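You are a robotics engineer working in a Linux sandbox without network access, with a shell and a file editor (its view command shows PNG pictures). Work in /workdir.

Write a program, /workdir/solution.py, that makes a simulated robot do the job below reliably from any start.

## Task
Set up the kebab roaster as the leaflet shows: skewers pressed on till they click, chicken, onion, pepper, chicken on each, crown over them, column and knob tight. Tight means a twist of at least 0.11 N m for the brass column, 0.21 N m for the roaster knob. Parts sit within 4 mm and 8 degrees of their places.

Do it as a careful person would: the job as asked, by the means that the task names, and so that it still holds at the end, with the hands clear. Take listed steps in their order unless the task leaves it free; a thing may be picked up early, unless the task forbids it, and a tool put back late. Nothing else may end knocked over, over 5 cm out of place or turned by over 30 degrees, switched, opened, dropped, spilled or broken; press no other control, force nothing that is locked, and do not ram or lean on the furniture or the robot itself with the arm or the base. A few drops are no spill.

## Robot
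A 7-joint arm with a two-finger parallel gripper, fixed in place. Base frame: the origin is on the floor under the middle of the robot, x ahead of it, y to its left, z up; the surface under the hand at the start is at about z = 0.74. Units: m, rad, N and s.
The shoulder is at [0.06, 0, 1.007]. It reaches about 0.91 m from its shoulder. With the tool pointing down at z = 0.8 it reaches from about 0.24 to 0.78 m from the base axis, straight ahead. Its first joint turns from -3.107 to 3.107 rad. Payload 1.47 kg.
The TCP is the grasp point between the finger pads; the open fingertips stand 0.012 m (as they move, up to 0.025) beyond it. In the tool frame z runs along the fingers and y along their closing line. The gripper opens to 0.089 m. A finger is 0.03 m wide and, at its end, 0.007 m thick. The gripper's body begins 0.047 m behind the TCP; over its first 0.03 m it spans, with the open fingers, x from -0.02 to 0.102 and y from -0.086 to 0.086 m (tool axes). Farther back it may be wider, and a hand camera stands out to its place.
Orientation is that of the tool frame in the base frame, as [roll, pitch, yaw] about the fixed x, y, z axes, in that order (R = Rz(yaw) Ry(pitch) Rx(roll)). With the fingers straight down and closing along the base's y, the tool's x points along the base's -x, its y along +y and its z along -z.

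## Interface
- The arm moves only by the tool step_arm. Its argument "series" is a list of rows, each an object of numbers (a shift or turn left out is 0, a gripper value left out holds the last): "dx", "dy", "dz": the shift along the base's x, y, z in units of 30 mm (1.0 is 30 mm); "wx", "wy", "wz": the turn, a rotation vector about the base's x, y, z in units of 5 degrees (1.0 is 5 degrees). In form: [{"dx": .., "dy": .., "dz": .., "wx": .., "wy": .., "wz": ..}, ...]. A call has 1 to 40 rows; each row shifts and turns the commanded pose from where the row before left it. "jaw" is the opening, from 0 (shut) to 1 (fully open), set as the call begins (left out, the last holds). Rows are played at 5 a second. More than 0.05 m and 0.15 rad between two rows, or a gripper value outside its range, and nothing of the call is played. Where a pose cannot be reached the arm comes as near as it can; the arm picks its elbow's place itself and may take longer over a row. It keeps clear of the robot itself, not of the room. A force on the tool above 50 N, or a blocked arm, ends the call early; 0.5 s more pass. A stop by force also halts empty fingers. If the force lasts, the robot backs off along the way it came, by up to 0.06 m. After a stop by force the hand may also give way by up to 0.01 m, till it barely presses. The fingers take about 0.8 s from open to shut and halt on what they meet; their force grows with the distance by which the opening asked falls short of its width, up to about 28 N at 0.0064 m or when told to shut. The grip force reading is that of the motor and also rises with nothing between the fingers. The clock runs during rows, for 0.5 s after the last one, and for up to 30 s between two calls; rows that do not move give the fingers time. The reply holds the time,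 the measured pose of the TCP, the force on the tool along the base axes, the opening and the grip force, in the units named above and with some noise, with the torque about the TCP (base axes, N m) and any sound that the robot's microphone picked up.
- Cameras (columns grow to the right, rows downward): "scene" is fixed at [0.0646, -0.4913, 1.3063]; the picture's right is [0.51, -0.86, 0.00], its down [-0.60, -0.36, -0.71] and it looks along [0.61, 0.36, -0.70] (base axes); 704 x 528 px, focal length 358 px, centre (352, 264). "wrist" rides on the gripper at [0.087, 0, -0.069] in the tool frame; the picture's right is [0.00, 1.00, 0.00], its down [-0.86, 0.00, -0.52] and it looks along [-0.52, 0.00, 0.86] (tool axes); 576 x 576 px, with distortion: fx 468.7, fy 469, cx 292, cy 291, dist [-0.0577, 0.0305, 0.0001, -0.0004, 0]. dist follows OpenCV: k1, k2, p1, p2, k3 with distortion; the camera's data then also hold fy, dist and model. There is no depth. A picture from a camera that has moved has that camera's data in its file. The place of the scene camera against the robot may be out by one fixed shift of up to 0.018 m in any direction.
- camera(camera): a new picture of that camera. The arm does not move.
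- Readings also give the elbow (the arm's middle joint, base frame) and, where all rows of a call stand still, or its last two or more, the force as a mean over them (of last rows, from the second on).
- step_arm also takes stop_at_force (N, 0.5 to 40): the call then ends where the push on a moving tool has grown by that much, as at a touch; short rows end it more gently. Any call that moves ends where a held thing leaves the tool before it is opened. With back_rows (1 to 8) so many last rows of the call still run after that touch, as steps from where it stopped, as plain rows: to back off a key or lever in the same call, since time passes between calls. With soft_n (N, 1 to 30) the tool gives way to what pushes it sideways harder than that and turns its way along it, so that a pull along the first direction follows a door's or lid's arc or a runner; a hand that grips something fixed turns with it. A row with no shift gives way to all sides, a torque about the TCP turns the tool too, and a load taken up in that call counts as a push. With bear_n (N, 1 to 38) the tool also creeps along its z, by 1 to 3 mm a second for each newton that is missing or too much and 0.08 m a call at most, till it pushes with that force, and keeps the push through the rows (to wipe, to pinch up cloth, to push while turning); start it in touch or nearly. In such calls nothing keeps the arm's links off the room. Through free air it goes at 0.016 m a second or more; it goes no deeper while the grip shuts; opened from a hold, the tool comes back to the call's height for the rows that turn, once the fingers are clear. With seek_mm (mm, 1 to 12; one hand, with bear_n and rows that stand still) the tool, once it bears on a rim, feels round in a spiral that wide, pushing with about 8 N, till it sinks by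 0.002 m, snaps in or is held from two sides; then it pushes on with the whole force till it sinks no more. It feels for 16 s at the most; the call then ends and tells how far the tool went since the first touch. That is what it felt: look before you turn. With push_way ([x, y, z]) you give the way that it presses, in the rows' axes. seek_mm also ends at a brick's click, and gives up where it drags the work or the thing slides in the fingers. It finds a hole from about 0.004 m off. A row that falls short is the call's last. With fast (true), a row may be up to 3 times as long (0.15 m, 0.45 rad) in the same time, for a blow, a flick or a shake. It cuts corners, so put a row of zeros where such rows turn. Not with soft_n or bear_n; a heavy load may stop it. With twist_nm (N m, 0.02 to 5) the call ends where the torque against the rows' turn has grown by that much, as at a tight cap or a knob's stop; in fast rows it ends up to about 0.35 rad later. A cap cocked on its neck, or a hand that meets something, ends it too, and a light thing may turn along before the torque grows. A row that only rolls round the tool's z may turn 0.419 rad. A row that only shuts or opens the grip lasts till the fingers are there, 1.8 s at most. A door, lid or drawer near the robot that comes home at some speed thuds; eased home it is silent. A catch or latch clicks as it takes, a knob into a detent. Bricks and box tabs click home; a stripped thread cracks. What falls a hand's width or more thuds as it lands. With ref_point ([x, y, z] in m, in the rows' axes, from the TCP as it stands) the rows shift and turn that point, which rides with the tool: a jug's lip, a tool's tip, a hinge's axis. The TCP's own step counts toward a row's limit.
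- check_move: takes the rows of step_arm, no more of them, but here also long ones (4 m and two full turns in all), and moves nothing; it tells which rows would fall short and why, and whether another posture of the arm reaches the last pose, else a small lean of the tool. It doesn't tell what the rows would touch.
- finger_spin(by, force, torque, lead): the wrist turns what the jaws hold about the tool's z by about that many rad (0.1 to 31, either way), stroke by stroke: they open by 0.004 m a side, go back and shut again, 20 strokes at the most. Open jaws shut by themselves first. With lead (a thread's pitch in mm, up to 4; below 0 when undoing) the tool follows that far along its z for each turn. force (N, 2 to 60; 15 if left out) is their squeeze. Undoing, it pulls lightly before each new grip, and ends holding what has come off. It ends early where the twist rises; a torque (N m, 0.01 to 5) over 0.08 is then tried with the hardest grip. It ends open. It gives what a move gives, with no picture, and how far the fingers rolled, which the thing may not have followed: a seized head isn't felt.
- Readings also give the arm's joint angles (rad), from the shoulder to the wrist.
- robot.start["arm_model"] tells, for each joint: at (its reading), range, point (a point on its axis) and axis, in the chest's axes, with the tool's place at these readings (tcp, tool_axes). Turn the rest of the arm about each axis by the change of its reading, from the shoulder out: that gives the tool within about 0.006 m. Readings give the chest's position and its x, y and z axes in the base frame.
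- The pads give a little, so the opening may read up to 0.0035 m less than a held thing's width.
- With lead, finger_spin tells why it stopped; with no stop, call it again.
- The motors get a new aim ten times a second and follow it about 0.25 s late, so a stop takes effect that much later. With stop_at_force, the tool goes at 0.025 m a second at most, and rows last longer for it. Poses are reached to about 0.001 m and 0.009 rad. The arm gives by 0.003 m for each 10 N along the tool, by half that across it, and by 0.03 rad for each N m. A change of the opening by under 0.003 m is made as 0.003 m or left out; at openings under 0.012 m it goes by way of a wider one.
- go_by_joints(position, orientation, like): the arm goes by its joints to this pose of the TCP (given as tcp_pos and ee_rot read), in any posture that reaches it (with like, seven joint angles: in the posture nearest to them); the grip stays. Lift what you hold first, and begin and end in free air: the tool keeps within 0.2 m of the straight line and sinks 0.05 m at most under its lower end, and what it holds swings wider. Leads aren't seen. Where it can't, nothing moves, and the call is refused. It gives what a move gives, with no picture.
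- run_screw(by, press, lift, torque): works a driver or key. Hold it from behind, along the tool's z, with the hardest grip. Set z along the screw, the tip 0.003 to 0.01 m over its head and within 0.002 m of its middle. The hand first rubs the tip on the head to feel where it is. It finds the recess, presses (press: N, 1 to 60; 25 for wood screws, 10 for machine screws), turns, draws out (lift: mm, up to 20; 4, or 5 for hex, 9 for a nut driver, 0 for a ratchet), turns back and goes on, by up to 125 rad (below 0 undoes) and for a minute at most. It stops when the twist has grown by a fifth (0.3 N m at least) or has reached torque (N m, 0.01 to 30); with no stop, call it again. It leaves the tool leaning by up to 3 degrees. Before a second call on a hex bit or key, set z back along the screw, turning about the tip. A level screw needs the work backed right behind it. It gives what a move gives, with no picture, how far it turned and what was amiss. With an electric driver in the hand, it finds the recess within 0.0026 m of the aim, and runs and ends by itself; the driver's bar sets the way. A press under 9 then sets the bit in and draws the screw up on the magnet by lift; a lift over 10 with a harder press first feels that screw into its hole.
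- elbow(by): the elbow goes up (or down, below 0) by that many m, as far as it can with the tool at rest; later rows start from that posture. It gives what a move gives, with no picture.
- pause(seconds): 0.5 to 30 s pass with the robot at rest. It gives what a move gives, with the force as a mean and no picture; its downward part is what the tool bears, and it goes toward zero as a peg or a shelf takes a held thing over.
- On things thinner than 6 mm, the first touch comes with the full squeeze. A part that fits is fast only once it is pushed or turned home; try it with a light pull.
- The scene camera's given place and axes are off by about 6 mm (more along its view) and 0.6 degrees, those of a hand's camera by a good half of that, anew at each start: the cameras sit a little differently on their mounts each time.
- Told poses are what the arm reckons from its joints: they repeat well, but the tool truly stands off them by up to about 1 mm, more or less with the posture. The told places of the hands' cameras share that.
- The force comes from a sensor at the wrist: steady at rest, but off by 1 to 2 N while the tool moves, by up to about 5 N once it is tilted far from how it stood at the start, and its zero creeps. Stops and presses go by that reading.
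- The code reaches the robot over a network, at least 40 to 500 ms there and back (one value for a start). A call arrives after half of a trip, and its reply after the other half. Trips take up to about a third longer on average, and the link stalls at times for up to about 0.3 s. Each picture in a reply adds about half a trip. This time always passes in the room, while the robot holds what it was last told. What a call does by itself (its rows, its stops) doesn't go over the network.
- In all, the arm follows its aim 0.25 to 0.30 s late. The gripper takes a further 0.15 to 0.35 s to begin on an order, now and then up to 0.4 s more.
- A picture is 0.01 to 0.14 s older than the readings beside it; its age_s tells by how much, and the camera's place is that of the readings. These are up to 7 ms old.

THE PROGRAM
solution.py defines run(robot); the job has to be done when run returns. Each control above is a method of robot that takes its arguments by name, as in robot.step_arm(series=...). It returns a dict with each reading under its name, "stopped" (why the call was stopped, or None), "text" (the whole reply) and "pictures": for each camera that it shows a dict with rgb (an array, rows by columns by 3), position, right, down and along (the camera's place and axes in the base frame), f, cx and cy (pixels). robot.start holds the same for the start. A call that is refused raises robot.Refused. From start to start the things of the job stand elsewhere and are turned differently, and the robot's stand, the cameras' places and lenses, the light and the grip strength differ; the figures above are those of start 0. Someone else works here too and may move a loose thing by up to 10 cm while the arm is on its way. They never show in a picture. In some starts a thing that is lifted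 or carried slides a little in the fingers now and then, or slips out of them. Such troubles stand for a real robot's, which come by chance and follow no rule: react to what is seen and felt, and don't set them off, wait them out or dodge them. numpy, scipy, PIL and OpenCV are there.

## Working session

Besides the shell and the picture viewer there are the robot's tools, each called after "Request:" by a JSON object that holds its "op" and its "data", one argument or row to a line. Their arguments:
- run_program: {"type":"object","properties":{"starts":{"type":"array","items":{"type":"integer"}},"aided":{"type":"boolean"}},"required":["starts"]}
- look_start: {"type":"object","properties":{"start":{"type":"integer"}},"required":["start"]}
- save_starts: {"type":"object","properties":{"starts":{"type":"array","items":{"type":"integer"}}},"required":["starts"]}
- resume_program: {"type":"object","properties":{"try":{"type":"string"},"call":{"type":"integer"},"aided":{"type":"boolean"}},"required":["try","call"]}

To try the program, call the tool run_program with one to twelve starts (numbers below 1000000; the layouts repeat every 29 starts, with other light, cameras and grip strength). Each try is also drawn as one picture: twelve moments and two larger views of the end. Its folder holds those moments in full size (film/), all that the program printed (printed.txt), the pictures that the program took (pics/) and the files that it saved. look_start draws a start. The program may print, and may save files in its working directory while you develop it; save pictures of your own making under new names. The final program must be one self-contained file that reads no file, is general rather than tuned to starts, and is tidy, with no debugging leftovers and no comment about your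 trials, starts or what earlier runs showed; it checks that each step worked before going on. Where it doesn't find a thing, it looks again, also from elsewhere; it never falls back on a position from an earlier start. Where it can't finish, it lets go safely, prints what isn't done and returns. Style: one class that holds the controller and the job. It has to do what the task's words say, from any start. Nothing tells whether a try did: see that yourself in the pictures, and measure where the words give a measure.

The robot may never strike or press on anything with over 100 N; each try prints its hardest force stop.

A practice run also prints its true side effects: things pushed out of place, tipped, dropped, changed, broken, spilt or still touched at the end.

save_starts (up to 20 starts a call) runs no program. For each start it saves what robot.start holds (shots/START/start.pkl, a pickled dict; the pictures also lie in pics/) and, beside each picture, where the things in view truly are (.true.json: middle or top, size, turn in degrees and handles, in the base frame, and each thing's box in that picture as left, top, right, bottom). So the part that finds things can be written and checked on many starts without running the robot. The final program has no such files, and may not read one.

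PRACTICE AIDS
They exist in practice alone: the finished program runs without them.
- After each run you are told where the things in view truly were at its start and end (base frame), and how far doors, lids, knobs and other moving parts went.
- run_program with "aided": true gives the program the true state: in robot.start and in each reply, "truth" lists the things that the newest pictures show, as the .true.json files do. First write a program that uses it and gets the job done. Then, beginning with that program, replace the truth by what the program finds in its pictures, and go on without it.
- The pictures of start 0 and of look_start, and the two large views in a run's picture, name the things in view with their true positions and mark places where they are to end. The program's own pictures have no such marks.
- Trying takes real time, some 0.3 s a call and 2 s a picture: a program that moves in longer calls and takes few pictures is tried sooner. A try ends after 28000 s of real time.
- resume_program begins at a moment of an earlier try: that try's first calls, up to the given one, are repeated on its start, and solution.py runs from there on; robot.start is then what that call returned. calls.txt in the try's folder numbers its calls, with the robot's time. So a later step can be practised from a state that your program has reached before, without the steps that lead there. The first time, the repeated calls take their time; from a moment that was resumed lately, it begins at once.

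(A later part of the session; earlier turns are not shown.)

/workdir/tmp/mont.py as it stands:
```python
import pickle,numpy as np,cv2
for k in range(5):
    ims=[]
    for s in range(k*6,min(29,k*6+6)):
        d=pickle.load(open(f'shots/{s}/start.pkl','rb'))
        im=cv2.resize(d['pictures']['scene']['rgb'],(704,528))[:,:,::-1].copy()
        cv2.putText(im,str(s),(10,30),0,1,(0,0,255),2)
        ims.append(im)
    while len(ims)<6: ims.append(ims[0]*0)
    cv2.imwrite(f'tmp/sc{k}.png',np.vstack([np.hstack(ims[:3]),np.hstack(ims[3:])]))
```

View /workdir/tmp/a.png

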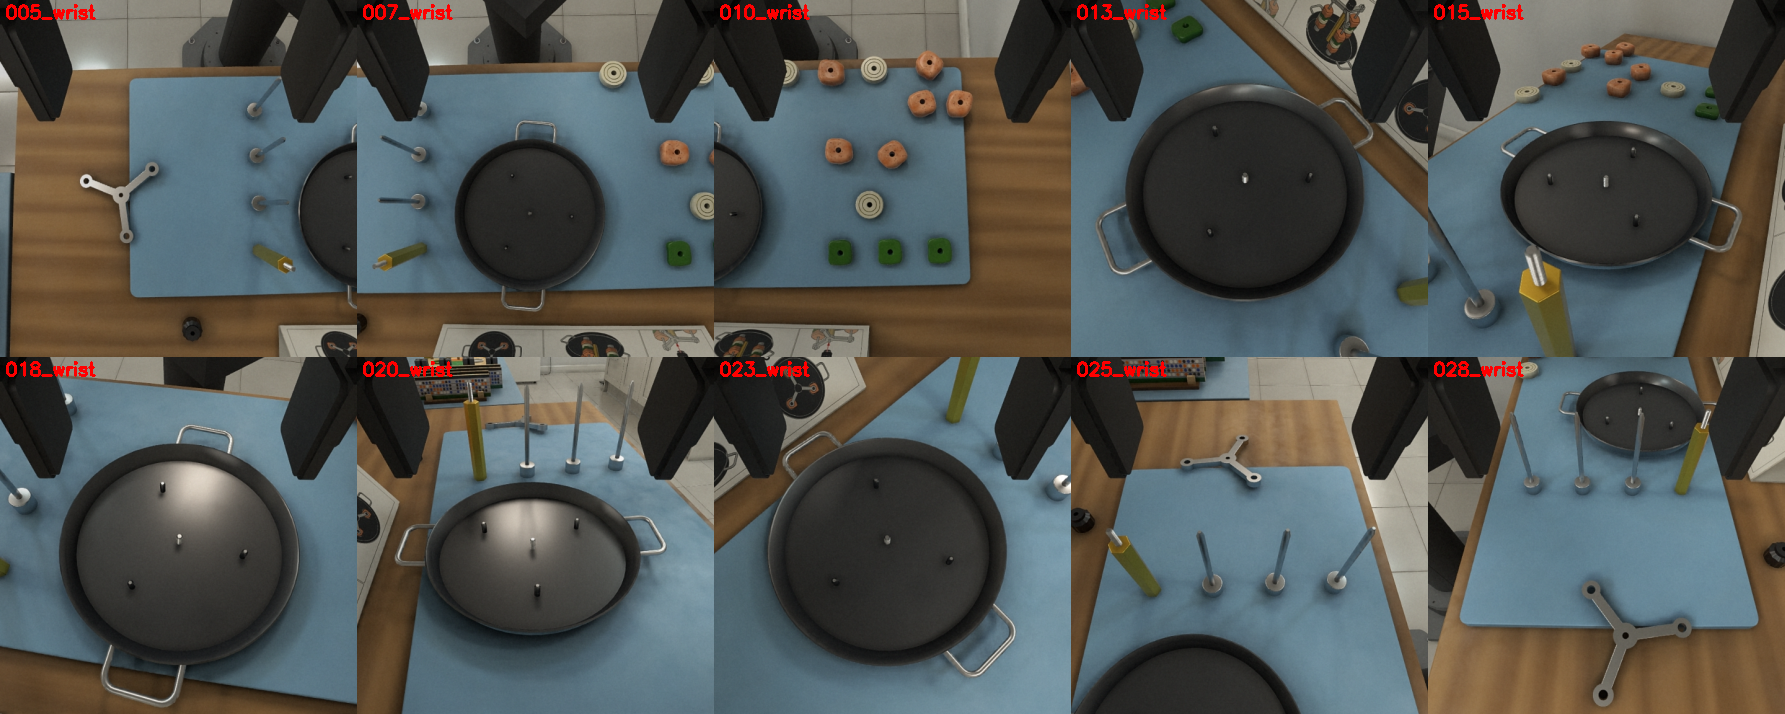

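```bash
cd /workdir && ls . src dev runs && cat src/a_head.py
```

```text
.:
dev
pics
runs
shots
solution.py
src
start0
tmp

dev:
base.py
build.sh
cam.py
e1.py
e2.py
e3.py
e4.py
hook.py
kin.py
mont.py
sh.sh

runs:
003_start0
004_start0
005_start0
006_start0
007_start29
007_start37

src:
a_head.py
b_arm.py
c_job.py
main.py
"""Sets up the kebab roaster: column, skewers, four layers of food, crown and knob."""
from types import SimpleNamespace as Item

import cv2
import numpy as np
from scipy import ndimage
from scipy.optimize import least_squares, minimize
from scipy.spatial.transform import Rotation

UP = np.array([0.0, 0.0, 1.0])

# The work place. Board axes: u leads away from the robot, v to its left.
BOARD_Z = 0.754
TABLE_Z = 0.739
BOARD_HALF = np.array([0.180, 0.415])

RIM_R, RIM_Z = 0.1155, BOARD_Z + 0.022


def turn(vector):
    return Rotation.from_rotvec(vector).as_matrix()


def turn_between(start, end):
    return Rotation.from_matrix(end @ start.T).as_rotvec()


def unit(vector):
    return vector / (np.linalg.norm(vector, axis=-1, keepdims=True) + 1e-12)


def level(angle):
    """The level unit vector of each compass angle."""
    angle = np.asarray(angle, float)
    return np.stack([np.cos(angle), np.sin(angle), np.zeros_like(angle)], -1)


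def wrap(angle, period=2 * np.pi):
    return (angle + period / 2) % period - period / 2


def at_height(point, z):
    return np.array([point[0], point[1], z])


def make_view(picture, mount=np.zeros(6)):
    left, _, right = np.linalg.svd(np.array([picture['right'], picture['down'], picture['along']]).T)
    view = Item(rgb=np.asarray(picture['rgb'], np.float32), told_axes=left @ right,
                told_place=np.array(picture['position'], float),
                focal=np.array([picture['f'], picture.get('fy', picture['f'])], float),
                centre=np.array([picture['cx'], picture['cy']], float),
                dist=np.array(picture.get('dist', np.zeros(5)), float))
    view.valid = np.ones(view.rgb.shape[:2], np.float32)
    return remount(view, mount)


def remount(view, mount):
    view.place = view.told_place + view.told_axes @ mount[:3]
    view.axes = view.told_axes @ turn(mount[3:])
    return view


def project(view, points):
    local = (points - view.place) @ view.axes
    depth = np.maximum(local[..., 2], 1e-3)
    x, y = np.clip(local[..., 0] / depth, -3, 3), np.clip(local[..., 1] / depth, -3, 3)
    k1, k2, p1, p2, k3 = view.dist
    r2 = x * x + y * y
    gain = 1 + r2 * (k1 + r2 * (k2 + r2 * k3))
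    return np.stack([x * gain + 2 * p1 * x * y + p2 * (r2 + 2 * x * x),
                     y * gain + 2 * p2 * x * y + p1 * (r2 + 2 * y * y)], -1) * view.focal + view.centre


def sample(image, pixels):
    """The image's values at any array of pixel places; zero outside."""
    flat = pixels.reshape(-1, 2).astype(np.float32)
    count, width = len(flat), 1024
    flat = np.concatenate([flat, np.zeros((-count % width, 2), np.float32)]).reshape(-1, width, 2)
    values = cv2.remap(image, flat, None, cv2.INTER_LINEAR)
    return values.reshape((-1,) + image.shape[2:])[:count].reshape(pixels.shape[:-1] + image.shape[2:])


def grid(centre, half, step, yaw=0.0):
    """A level grid of points round a centre; its first index runs along the yaw."""
    a, b = (np.arange(-round(h / step), round(h / step) + 1) * step for h in np.broadcast_to(half, 2))
    return centre + a[:, None, None] * level(yaw) + b[None, :, None] * level(yaw + np.pi / 2)


def blueness(rgb):
    return (rgb[..., 2] - rgb[..., 0]) / (rgb[..., 2] + rgb[..., 0] + 20)


def find_board(views):
    """The blue rectangle with a border that is not blue, to about a centimetre."""
    step, best = 0.006, Item(score=-np.inf)
    inner = tuple(int(2 * h / step) | 1 for h in BOARD_HALF[::-1])
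    outer = tuple(n + 12 for n in inner)
    votes = [np.clip((blueness(cv2.GaussianBlur(v.rgb, (0, 0), 1)) - 0.06) / 0.03, -1, 1) * v.valid for v in views]
    for yaw in np.radians(np.arange(-90, 90, 1.5)):
        points = grid(np.array([0.06, 0, BOARD_Z]), 1.1, step, yaw)
        plan = np.clip(sum(sample(vote, project(v, points)) for v, vote in zip(views, votes)), -1, 1)
        inside, whole = (cv2.boxFilter(plan, -1, size, normalize=False) for size in (inner, outer))
        score = inside / np.prod(inner) - (whole - inside) / (np.prod(outer) - np.prod(inner))
        score[np.linalg.norm(points[..., :2] - [0.06, 0], axis=-1) > 0.8] = -2
        cell = np.unravel_index(score.argmax(), score.shape)
        if score[cell] > best.score:
            facing = (points[cell] - [0.06, 0, 0]) @ level(yaw) > 0
            best = Item(score=score[cell], place=points[cell], yaw=yaw if facing else yaw + np.pi)
    return best


def find_pan(views, board):
    """The disc that is not blue, to about a centimetre."""
    step = 0.004
    points = grid(at_height(board.place, RIM_Z), BOARD_HALF + 0.14, step, board.yaw)
    votes = [np.clip((0.06 - blueness(cv2.GaussianBlur(v.rgb, (0, 0), 1))) / 0.03, -1, 1) * v.valid for v in views]
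    plan = np.clip(sum(sample(vote, project(v, points)) for v, vote in zip(views, votes)), -1, 1)
    radius = np.linalg.norm(grid(np.zeros(3), RIM_R + 0.025, step), axis=-1)
    disc, ring = radius < RIM_R, (radius >= RIM_R) & (radius < RIM_R + 0.025)
    score = cv2.filter2D(plan, -1, disc / disc.sum() - ring / ring.sum(), borderType=cv2.BORDER_CONSTANT)
    cell = np.unravel_index(score.argmax(), score.shape)
    return Item(place=points[cell], yaw=None, score=score[cell])
```

```bash
cd /workdir && cat src/b_arm.py src/c_job.py dev/build.sh dev/hook.py
```

```text
# The arm and the hand. A hand pose is a place, a heading (the way that the hand camera looks)
# and a pitch (how far the fingers tip toward that heading); the closing line stays level.

SHOULDER = np.array([0.06, 0.0, 1.007])
UPPER_ARM, UPPER_BEND = np.hypot(0.0525, 0.293), np.arctan2(0.0525, 0.293)
FOREARM, FOREARM_BEND = np.hypot(0.0775, 0.3425), np.arctan2(-0.0775, 0.3425)
WRIST_BACK, WRIST_ASIDE = 0.247, 0.076
MAX_STRETCH = 0.641
FULL_GAP = 0.0887
PALM = 0.047
CAMERA_PLACE = np.array([0.087, 0.0, -0.069])
CAMERA_LEAN = 0.543
CLEAR_Z = BOARD_Z + 0.163


def hand(heading, pitch):
    heading, pitch = np.broadcast_arrays(np.asarray(heading, float), np.asarray(pitch, float))
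    y = level(heading + np.pi / 2)
    z = level(heading) * np.sin(pitch)[..., None] - UP * np.cos(pitch)[..., None]
    return np.stack([np.cross(y, z), y, z], -1)


def dot(a, b):
    return (a * b).sum(-1)


def posture(place, axes):
    """The joint angles with the elbow up, and the distance from the shoulder to the wrist."""
    x, z = axes[..., 0], axes[..., 2]
    flange = place - WRIST_BACK * z - SHOULDER
    forearm = unit(flange)
    for _ in range(12):
        aside = unit(forearm - dot(forearm, z)[..., None] * z)
        wrist = flange - WRIST_ASIDE * aside
        stretch = np.linalg.norm(wrist, axis=-1)
        swing = np.arctan2(wrist[..., 1], wrist[..., 0])
        slope = np.arccos(wrist[..., 2] / stretch)
        upper, fore = (np.arccos(np.clip((a * a + stretch ** 2 - b * b) / (2 * a * stretch), -1, 1))
                       for a, b in ((UPPER_ARM, FOREARM), (FOREARM, UPPER_ARM)))
        lift, bend = slope - upper - UPPER_BEND, slope + fore - FOREARM_BEND
        forearm = level(swing) * np.sin(bend)[..., None] + UP * np.cos(bend)[..., None]
    hinge, plane = np.cross(aside, z), level(swing + np.pi / 2)
    twist = np.arctan2(dot(np.cross(plane, hinge), forearm), dot(plane, hinge))
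    flex = np.arctan2(dot(forearm, aside), dot(forearm, z))
    roll = np.arctan2(dot(np.cross(aside, x), z), dot(aside, x))
    return np.stack([swing, lift, 0 * lift, bend - lift, twist, flex, roll], -1), stretch


def strain(place, axes):
    """How awkward a pose is for the arm: 0 when easy, infinite when out of reach."""
    joints, stretch = posture(place, axes)
    elbow, twist, flex, roll = joints[..., 3], np.abs(joints[..., 4]), joints[..., 5], np.abs(joints[..., 6])
    able = (stretch < MAX_STRETCH) & (elbow < 3.12) & (twist < 1.5) & (flex > 0.2) & (roll < 2.9)
    cost = 3 * np.maximum(roll - 2.3, 0) + 5 * np.maximum(0.45 - flex, 0) + np.maximum(twist - 0.8, 0)
    return np.where(able, cost, np.inf)


def within_reach(place, axes):
    """The places, drawn in toward the shoulder as far as the arm needs."""
    for _ in range(4):
        excess = np.maximum(posture(place, axes)[1] - MAX_STRETCH, 0)
        place = place - excess[..., None] * unit((place - SHOULDER) * [1, 1, 0])
    return place


def bearing(place):
    return np.arctan2(place[..., 1] - SHOULDER[1], place[..., 0] - SHOULDER[0])


def fingertip(gap):
    """How far the fingertips stand beyond the TCP at an opening."""
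    return np.sqrt(0.055 ** 2 - (0.0355 - (FULL_GAP - gap) / 2) ** 2) - 0.030


def hand_boxes(gap):
    """The hand's half on the side of +y as boxes (low and high corner) in the tool frame."""
    y, tip = gap / 2, fingertip(gap)
    return np.array([[[-0.015, y, tip - 0.016], [0.015, y + 0.007, tip]],
                     [[-0.015, y, tip - 0.060], [0.015, y + 0.013, tip - 0.016]],
                     [[-0.015, y, tip - 0.075], [0.015, y + 0.024, tip - 0.040]],
                     [[-0.010, y, -0.090], [0.010, y + 0.042, tip - 0.060]],
                     [[-0.032, 0, -0.150], [0.032, 0.048, -PALM]],
                     [[-0.057, 0, -0.125], [-0.030, 0.018, -0.078]],
                     [[0.066, 0, -0.110], [0.104, 0.022, -0.062]],
                     [[-0.050, 0, -0.300], [0.050, 0.050, -0.150]]])


def corners(boxes):
    pick = np.array([[i, j, k] for i in (0, 1) for j in (0, 1) for k in (0, 1)])
    half = boxes[:, pick, np.arange(3)]
    return np.concatenate([half, half * [1, -1, 1]])


class KebabRoaster:
    def __init__(self, robot):
        self.robot = robot
        self.reading = robot.start
        self.mount = np.zeros(6)
        self.hang = 0.03
        self.take_measured_pose()

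    # ---- moving

    def measured(self):
        return np.array(self.reading['tcp_pos'], float), Rotation.from_euler('xyz', self.reading['ee_rot']).as_matrix()

    def take_measured_pose(self):
        self.place, self.axes = self.measured()
        self.heading = np.arctan2(-self.axes[0, 1], self.axes[1, 1])
        self.pitch = np.arctan2(self.axes[:, 2] @ level(self.heading), -self.axes[2, 2])

    def trouble(self):
        return self.reading['stopped'] or any(key.startswith('out of reach') for key in self.reading)

    def follow(self, poses, step=0.044, rest=2, **options):
        """Moves through poses (place, heading, pitch); False if the arm was stopped."""
        rows = []
        for place, heading, pitch in poses:
            axes = hand(heading, pitch)
            shift, spin = place - self.place, turn_between(self.axes, axes)
            count = int(np.ceil(max(np.linalg.norm(shift) / step, np.linalg.norm(spin) / 0.145) - 1e-4))
            if count:
                values = np.concatenate([shift / 0.03, np.degrees(spin) / 5]) / count
                rows += [dict(zip(('dx', 'dy', 'dz', 'wx', 'wy', 'wz'), values.tolist()))] * count
            self.place, self.axes, self.heading, self.pitch = np.array(place, float), axes, heading, pitch
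        rows += [{'dx': 0.0}] * (rest if rows else max(rest, 1))
        for first in range(0, len(rows), 40):
            self.reading = self.robot.step_arm(series=rows[first:first + 40], **options)
            if self.trouble():
                self.take_measured_pose()
                return False
        return True

    def route(self, place, heading, pitch):
        """Poses that lead up, round the shoulder above everything on the table, and down."""
        ends = []
        for p, h, t, roll in ((self.place, self.heading, self.pitch, self.reading['joint angles'][6]),
                              (place, heading, pitch, posture(place, hand(heading, pitch))[0][6])):
            unwound = bearing(p) + np.pi - roll
            ends.append([bearing(p), np.linalg.norm((p - SHOULDER)[:2]), p[2], unwound + wrap(h - unwound), t])
        start, end = np.array(ends)
        share = np.linspace(0, 1, 400)[:, None]
        over = start + (end - start) * share
        over[:, 2] = np.maximum(over[:, 2], CLEAR_Z + self.hang)
        if abs((end - start)[3] - (end - start)[0]) > 1.0:
            over[:, 4] *= np.clip(np.abs(share[:, 0] - 0.5) * 4 - 1, 0, 1)
        path = np.concatenate([start + (over[0] - start) * share, over, over[-1] + (end - over[-1]) * share])
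        axes = hand(path[:, 3], path[:, 4])
        places = within_reach(SHOULDER * [1, 1, 0] + level(path[:, 0]) * path[:, 1:2] + UP * path[:, 2:3], axes)
        effort = np.maximum(np.linalg.norm(np.diff(places, axis=0), axis=1) / 0.040,
                            np.linalg.norm(np.diff(path[:, 3:], axis=0), axis=1) / 0.125)
        poses = []
        for first in (0, 400, 800):
            done = np.cumsum(effort[first:first + 399])
            marks = np.linspace(0, done[-1], int(np.ceil(done[-1] - 1e-3)) + 1)[1:]
            poses += [(places[i], *path[i, 3:]) for i in first + 1 + np.searchsorted(done, marks - 1e-9)]
        return poses + [(place, heading, pitch)]

    def travel(self, place, heading, pitch, gap=None):
        options = {} if gap is None else {'jaw': float(gap / FULL_GAP)}
        for _ in range(3):
            if self.follow(self.route(place, heading, pitch), **options):
                return
            self.tidy_posture()
        raise RuntimeError('the arm could not get to where it was needed')

    def tidy_posture(self):
        """Brings the elbow back up, well above the table."""
        height = max(self.place[2], CLEAR_Z + self.hang + 0.06)
        self.follow([(within_reach(at_height(self.place, height), self.axes), self.heading, self.pitch)], rest=0)
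        radius = np.clip(np.linalg.norm((self.place - SHOULDER)[:2]), 0.36, 0.5)
        place = at_height(SHOULDER + radius * level(bearing(self.place)), height)
        axes = hand(bearing(place) + np.pi - np.clip(self.reading['joint angles'][6], -1.8, 1.8), 0.0)
        try:
            self.reading = self.robot.go_by_joints(position=place.tolist(), like=posture(place, axes)[0].tolist(),
                                                   orientation=Rotation.from_matrix(axes).as_euler('xyz').tolist())
        except self.robot.Refused:
            return
        self.take_measured_pose()

    # ---- looking

    def look(self):
        view = make_view(self.robot.camera(camera='wrist')['pictures']['wrist'], self.mount)
        view.tcp, view.tool = self.measured()
        view.gap = self.reading['finger_gap']
        return view

    def look_from(self, target, distance, heading, pitch):
        """A picture of a target from about that distance, heading and pitch, as the arm allows."""
        headings, pitches, distances = (a.ravel() for a in np.meshgrid(
            heading + np.radians(np.arange(-180, 180, 10)), pitch + np.arange(-6, 7) * 0.1,
            distance * np.array([0.85, 1, 1.15, 1.3, 1.5])))
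        axes = hand(headings, pitches)
        sight = hand(headings, pitches + CAMERA_LEAN)[..., 2]
        places = target - sight * distances[:, None] - axes @ CAMERA_PLACE
        cost = (strain(places, axes) + np.abs(headings - heading) + 2 * np.abs(pitches - pitch)
                + 3 * np.abs(distances / distance - 1))
        cost[(places[:, 2] < CLEAR_Z + self.hang) | (pitches < -0.8)] = np.inf
        best = cost.argmin()
        if not np.isfinite(cost[best]):
            raise RuntimeError('there is no place to look from')
        self.travel(places[best], headings[best], pitches[best])
        return self.look()

    def overview(self):
        b = self.board
        sides = (-0.31, 0.0, 0.31)[::1 if (self.place - b.place) @ level(b.yaw + np.pi / 2) < 0 else -1]
        return [self.look_from(b.place + side * level(b.yaw + np.pi / 2), 0.47, b.yaw + np.pi, -0.45) for side in sides]

    def run(self):
        scene = make_view(self.robot.start['pictures']['scene'])
        self.board = find_board([scene])
        self.tidy_posture()
        views = self.overview()
        self.pan = find_pan(views, self.board)
        for side, pitch in ((0.8, 0.0), (1.9, 0.3), (np.pi, 0.0), (4.4, 0.3), (5.5, -0.2)):
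            views.append(self.look_from(self.pan.place, 0.28, bearing(self.pan.place) + side, pitch))
        b = self.board
        for side in (4.7, 1.6):
            self.look_from(b.place - 0.26 * level(b.yaw + np.pi / 2), 0.4, b.yaw + side, 0)


def run(robot):
    KebabRoaster(robot).run()
cd /workdir; cat src/a_head.py src/b_arm.py src/c_job.py > src/main.py
if [ "$1" = final ]; then cp src/main.py solution.py; else cat src/main.py dev/hook.py $1 > solution.py; fi
python3 -c "import ast;ast.parse(open('solution.py').read())"


import pickle as _pk, time as _t, sys as _s, traceback as _tb
np.set_printoptions(precision=4, suppress=True, linewidth=200)
class _R:
    def __init__(s, r): s.r = r; s.start = r.start; s.Refused = r.Refused; s.n = 0
    def __getattr__(s, name):
        def f(**kw):
            s.n += 1
            who = '<'.join(x.name for x in _tb.extract_stack()[-2:-6:-1] if x.name not in ('follow', '_look', '<listcomp>', '<module>', 'w'))
            a = {k: (len(v) if k == 'series' else np.round(v, 3).tolist() if not isinstance(v, str) else v) for k, v in kw.items()}
            try: r = getattr(s.r, name)(**kw)
            except s.Refused as e: print(f'#{s.n}', name, a, 'REFUSED', e); raise
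            t = '|'.join(l for l in r['text'].split('\n') if not l.startswith(('chest', 'elbow', 'joints allow', 'ee_rot')))
            for x, y in (('clock: ', 't'), ('tcp_pos: ', ''), ('ft_force: ', 'F'), ('mean force: ', 'mF'), ('wrist_torque: ', 'T'), ('finger_gap: ', 'gap'), ('gripper_force: ', 'gf'), ('joint angles: ', 'q'), (', ', ',')): t = t.replace(x, y)
            print(f'#{s.n}', who, name if name != 'step_arm' else '', ' '.join(f'{k}={v}' for k, v in a.items()), t)
            return r
        return f
_l0 = KebabRoaster.look
def _look(self, *a, **k):
    v = _l0(self, *a, **k); v.n = self.robot.n
    d = {k: getattr(v, k) for k in ('told_axes', 'told_place', 'focal', 'centre', 'dist', 'tcp', 'tool', 'gap', 'n')}
    d['mount'] = self.mount
    d['state'] = {k: x for k, x in vars(self).items() if k not in ('robot', 'reading')}
    _pk.dump(d, open(f'v{self.robot.n:03d}.pkl', 'wb'))
    return v
KebabRoaster.look = _look
def run(robot):
    t = _t.time(); c = _t.process_time()
    KebabRoaster(_R(robot)).run()
    print('real', round(_t.time() - t), 'cpu', round(_t.process_time() - c))
    print(('.' * 10 + ' ' * 290) * 10)
```

```bash
cd /workdir && cat dev/cam.py dev/mont.py; ls runs/007_start37 runs/007_start37/pics runs/005_start0 runs/004_start0 runs/006_start0
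```

```text
import numpy as np, cv2, pickle
from scipy.spatial.transform import Rotation as Rot
from scipy.optimize import least_squares
from scipy import ndimage as ndi
np.set_printoptions(precision=4,suppress=True,linewidth=200)
class Cam:
    def __init__(s,pic,corr=np.zeros(6)):
        if isinstance(pic,str): pic=pickle.load(open(pic,'rb'))
        s.pic=pic; s.rgb=pic['rgb']
        A=np.array([pic['right'],pic['down'],pic['along']]).T
        u,_,v=np.linalg.svd(A); s.A0=u@v; s.c0=np.array(pic['position'])
        s.f=np.array([pic['f'],pic.get('fy',pic['f'])]); s.pp=np.array([pic['cx'],pic['cy']]); s.dist=np.array(pic.get('dist',np.zeros(5)),float)
        s.set(corr)
    def set(s,corr):
        s.c=s.c0+s.A0@corr[:3]; s.A=s.A0@Rot.from_rotvec(corr[3:6]).as_matrix(); return s
    def project(s,P):
        q=(np.asarray(P,float)-s.c)@s.A; x=q[...,0]/q[...,2]; y=q[...,1]/q[...,2]
        k1,k2,p1,p2,k3=s.dist; r=x*x+y*y; g=1+r*(k1+r*(k2+r*k3))
        return np.stack([x*g+2*p1*x*y+p2*(r+2*x*x),y*g+p1*(r+2*y*y)+2*p2*x*y],-1)*s.f+s.pp
    def ray(s,uv):
        uv=np.asarray(uv,float); K=np.array([[s.f[0],0,s.pp[0]],[0,s.f[1],s.pp[1]],[0,0,1]])
        n=cv2.undistortPoints(uv.reshape(-1,1,2),K,s.dist).reshape(uv.shape)
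        return np.concatenate([n,np.ones(n.shape[:-1]+(1,))],-1)@s.A.T
    def on(s,uv,z):
        d=s.ray(uv); return s.c+d*((z-s.c[2])/d[...,2:])
    def plan(s,c,z,half,res):
        t=np.arange(-half,half+res/2,res); X,Y=np.meshgrid(c[0]+t,c[1]-t)
        uv=s.project(np.stack([X,Y,X*0+z],-1)).astype(np.float32)
        return cv2.remap(s.rgb,uv[...,0],uv[...,1],cv2.INTER_CUBIC)
def circle(c,r,n=120):
    a=np.arange(n)*2*np.pi/n; return np.array(c)+r*np.stack([np.cos(a),np.sin(a),0*a],-1)
def tri(cams,uvs):
    r=least_squares(lambda p:np.concatenate([c.project(p)-u for c,u in zip(cams,uvs)]),cams[0].on(np.array(uvs[0],float),0.8))
    return r.x,np.abs(r.fun).max()
def calib(cams,c,verbose=True,R0=None):
    x=np.r_[np.zeros(6),c,0.778,0.113]
    for reach in (14,6,3):
        obs=[]
        for cam in cams:
            cam.set(x[:6]); im=cam.rgb.astype(float); F=ndi.gaussian_filter(im[...,2]-im[...,0]*0.8,0.8)
            u=cam.project(circle(x[6:9],x[9])); t=np.roll(u,-1,0)-np.roll(u,1,0); n=np.stack([-t[:,1],t[:,0]],-1); n/=np.linalg.norm(n,axis=1)[:,None]
            n*=np.sign(((u-u.mean(0))*n).sum(1))[:,None]
            k=np.arange(-reach,reach+.01,0.25); S=u[:,None]+k[None,:,None]*n[:,None]
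            g=np.gradient(ndi.map_coordinates(F,[S[...,1],S[...,0]],order=3),axis=1)*4
            j=g.argmax(1); ok=(g.max(1)>6)&(j>0)&(j<len(k)-1)&(S.min((1,2))>1)&(S.max((1,2))<574)
            obs.append((ok,u+k[j,None]*n,n))
        def res(x):
            P=circle(x[6:9],R0 or x[9])
            return np.concatenate([((cam.set(x[:6]).project(P)-e)*n).sum(1)[ok] for cam,(ok,e,n) in zip(cams,obs)]+[x[:3]/0.004,x[3:6]/0.007])
        r=least_squares(res,x,loss='cauchy',f_scale=reach/8,x_scale=0.001); x=r.x
        if verbose: print(x,len(r.fun),np.median(np.abs(r.fun)))
    for cam in cams: cam.set(x[:6])
    return x
def crop(cam,P,half,sc,draw=[]):
    u=cam.project(P); t=(np.arange(2*half*sc)/sc-half); X,Y=np.meshgrid(u[0]-t,u[1]-t)
    im=cv2.remap(cam.rgb,X.astype(np.float32),Y.astype(np.float32),cv2.INTER_CUBIC)[:,:,::-1].copy()
    for D in draw:
        for q in (u-cam.project(D)+half)*sc:
            if abs(q).max()<1e4: cv2.circle(im,(int(round(q[0])),int(round(q[1]))),1,(0,0,255),-1)
    return im
def hole(cam,P,r,search=0.006):
    res=0.0002; im=cam.plan(P,P[2],search+2*r,res).astype(np.float32); g=np.log(im.max(2)+15)
    g=ndi.gaussian_filter(g,1.5); gy,gx=np.gradient(g); best=(-1,)
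    for rr in r*np.array([0.8,0.85,0.9,0.95,1,1.05,1.1,1.15,1.2]):
        n=int(r*1.5/res); Y,X=np.mgrid[-n:n+1,-n:n+1]; D=np.hypot(X,Y)+1e-9; W=np.exp(-(D-rr/res)**2/2); W/=W.sum()
        m=np.hypot(gx,gy)+0.03
        S=cv2.filter2D(gx/m,-1,W*X/D)+cv2.filter2D(gy/m,-1,W*Y/D)
        i,j=np.unravel_index(S.argmax(),S.shape)
        if S[i,j]>best[0]: best=(S[i,j],rr,np.array([P[0]+(j-S.shape[1]//2)*res,P[1]-(i-S.shape[0]//2)*res,P[2]]))
    return best
import sys,pickle,numpy as np,cv2
# usage: mont.py out cols scale files...
out=sys.argv[1]; cols=int(sys.argv[2]); sc=float(sys.argv[3]); ims=[]
for f in sys.argv[4:]:
    if f.endswith('.pkl'): im=pickle.load(open(f,'rb'))['rgb'][:,:,::-1]
    else: im=cv2.imread(f)
    if im.shape[0]==im.shape[1]: im=im[::-1,::-1]
    im=cv2.resize(im,None,fx=sc,fy=sc,interpolation=cv2.INTER_CUBIC if sc>1 else cv2.INTER_AREA)
    cv2.putText(im,f.split('/')[-1][:-4],(5,18),0,0.6,(0,0,255),2)
    ims.append(im)
while len(ims)%cols: ims.append(ims[0]*0)
cv2.imwrite(out,np.vstack([np.hstack(ims[i:i+cols]) for i in range(0,len(ims),cols)]))
runs/004_start0:
calls.txt
col0.pkl
col1.pkl
col2.pkl
col3.pkl
col4.pkl
cr0.pkl
cr1.pkl
cr2.pkl
film
film.png
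fo0.pkl
fo1.pkl
fo2.pkl
fo3.pkl
fo4.pkl
fo5.pkl
g0.pkl
g1.pkl
g2.pkl
g3.pkl
g4.pkl
h0.pkl
h1.pkl
h2.pkl
kn0.pkl
kn1.pkl
kn2.pkl
kn3.pkl
pan0.pkl
pan1.pkl
pan2.pkl
pan3.pkl
pan4.pkl
pan5.pkl
pan6.pkl
pics
printed.txt
solution.py

runs/005_start0:
c0.pkl
c1.pkl
c2.pkl
c3.pkl
c4.pkl
c5.pkl
c60.pkl
c61.pkl
c7.pkl
calls.txt
film
film.png
pics
printed.txt
s00.pkl
s01.pkl
s02.pkl
s03.pkl
s04.pkl
s05.pkl
s06.pkl
s10.pkl
s11.pkl
s12.pkl
s13.pkl
s14.pkl
s15.pkl
s16.pkl
s20.pkl
s21.pkl
s22.pkl
s23.pkl
s24.pkl
s25.pkl
s26.pkl
solution.py

runs/006_start0:
back.pkl
calls.txt
film
film.png
front1.pkl
front2.pkl
front3.pkl
pics
printed.txt
side.pkl
solution.py
w1.pkl
w2.pkl
w3.pkl
wall1.pkl
wall2.pkl
wall3.pkl

runs/007_start37:
calls.txt
film
film.png
pics
printed.txt
solution.py
v004.pkl
v006.pkl
v008.pkl
v010.pkl
v012.pkl
v014.pkl
v016.pkl
v018.pkl
v020.pkl
v022.pkl

runs/007_start37/pics:
000_scene.json
000_scene.png
000_wrist.json
000_wrist.png
005_wrist.json
005_wrist.png
007_wrist.json
007_wrist.png
010_wrist.json
010_wrist.png
013_wrist.json
013_wrist.png
015_wrist.json
015_wrist.png
018_wrist.json
018_wrist.png
020_wrist.json
020_wrist.png
023_wrist.json
023_wrist.png
025_wrist.json
025_wrist.png
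028_wrist.json
028_wrist.png
```

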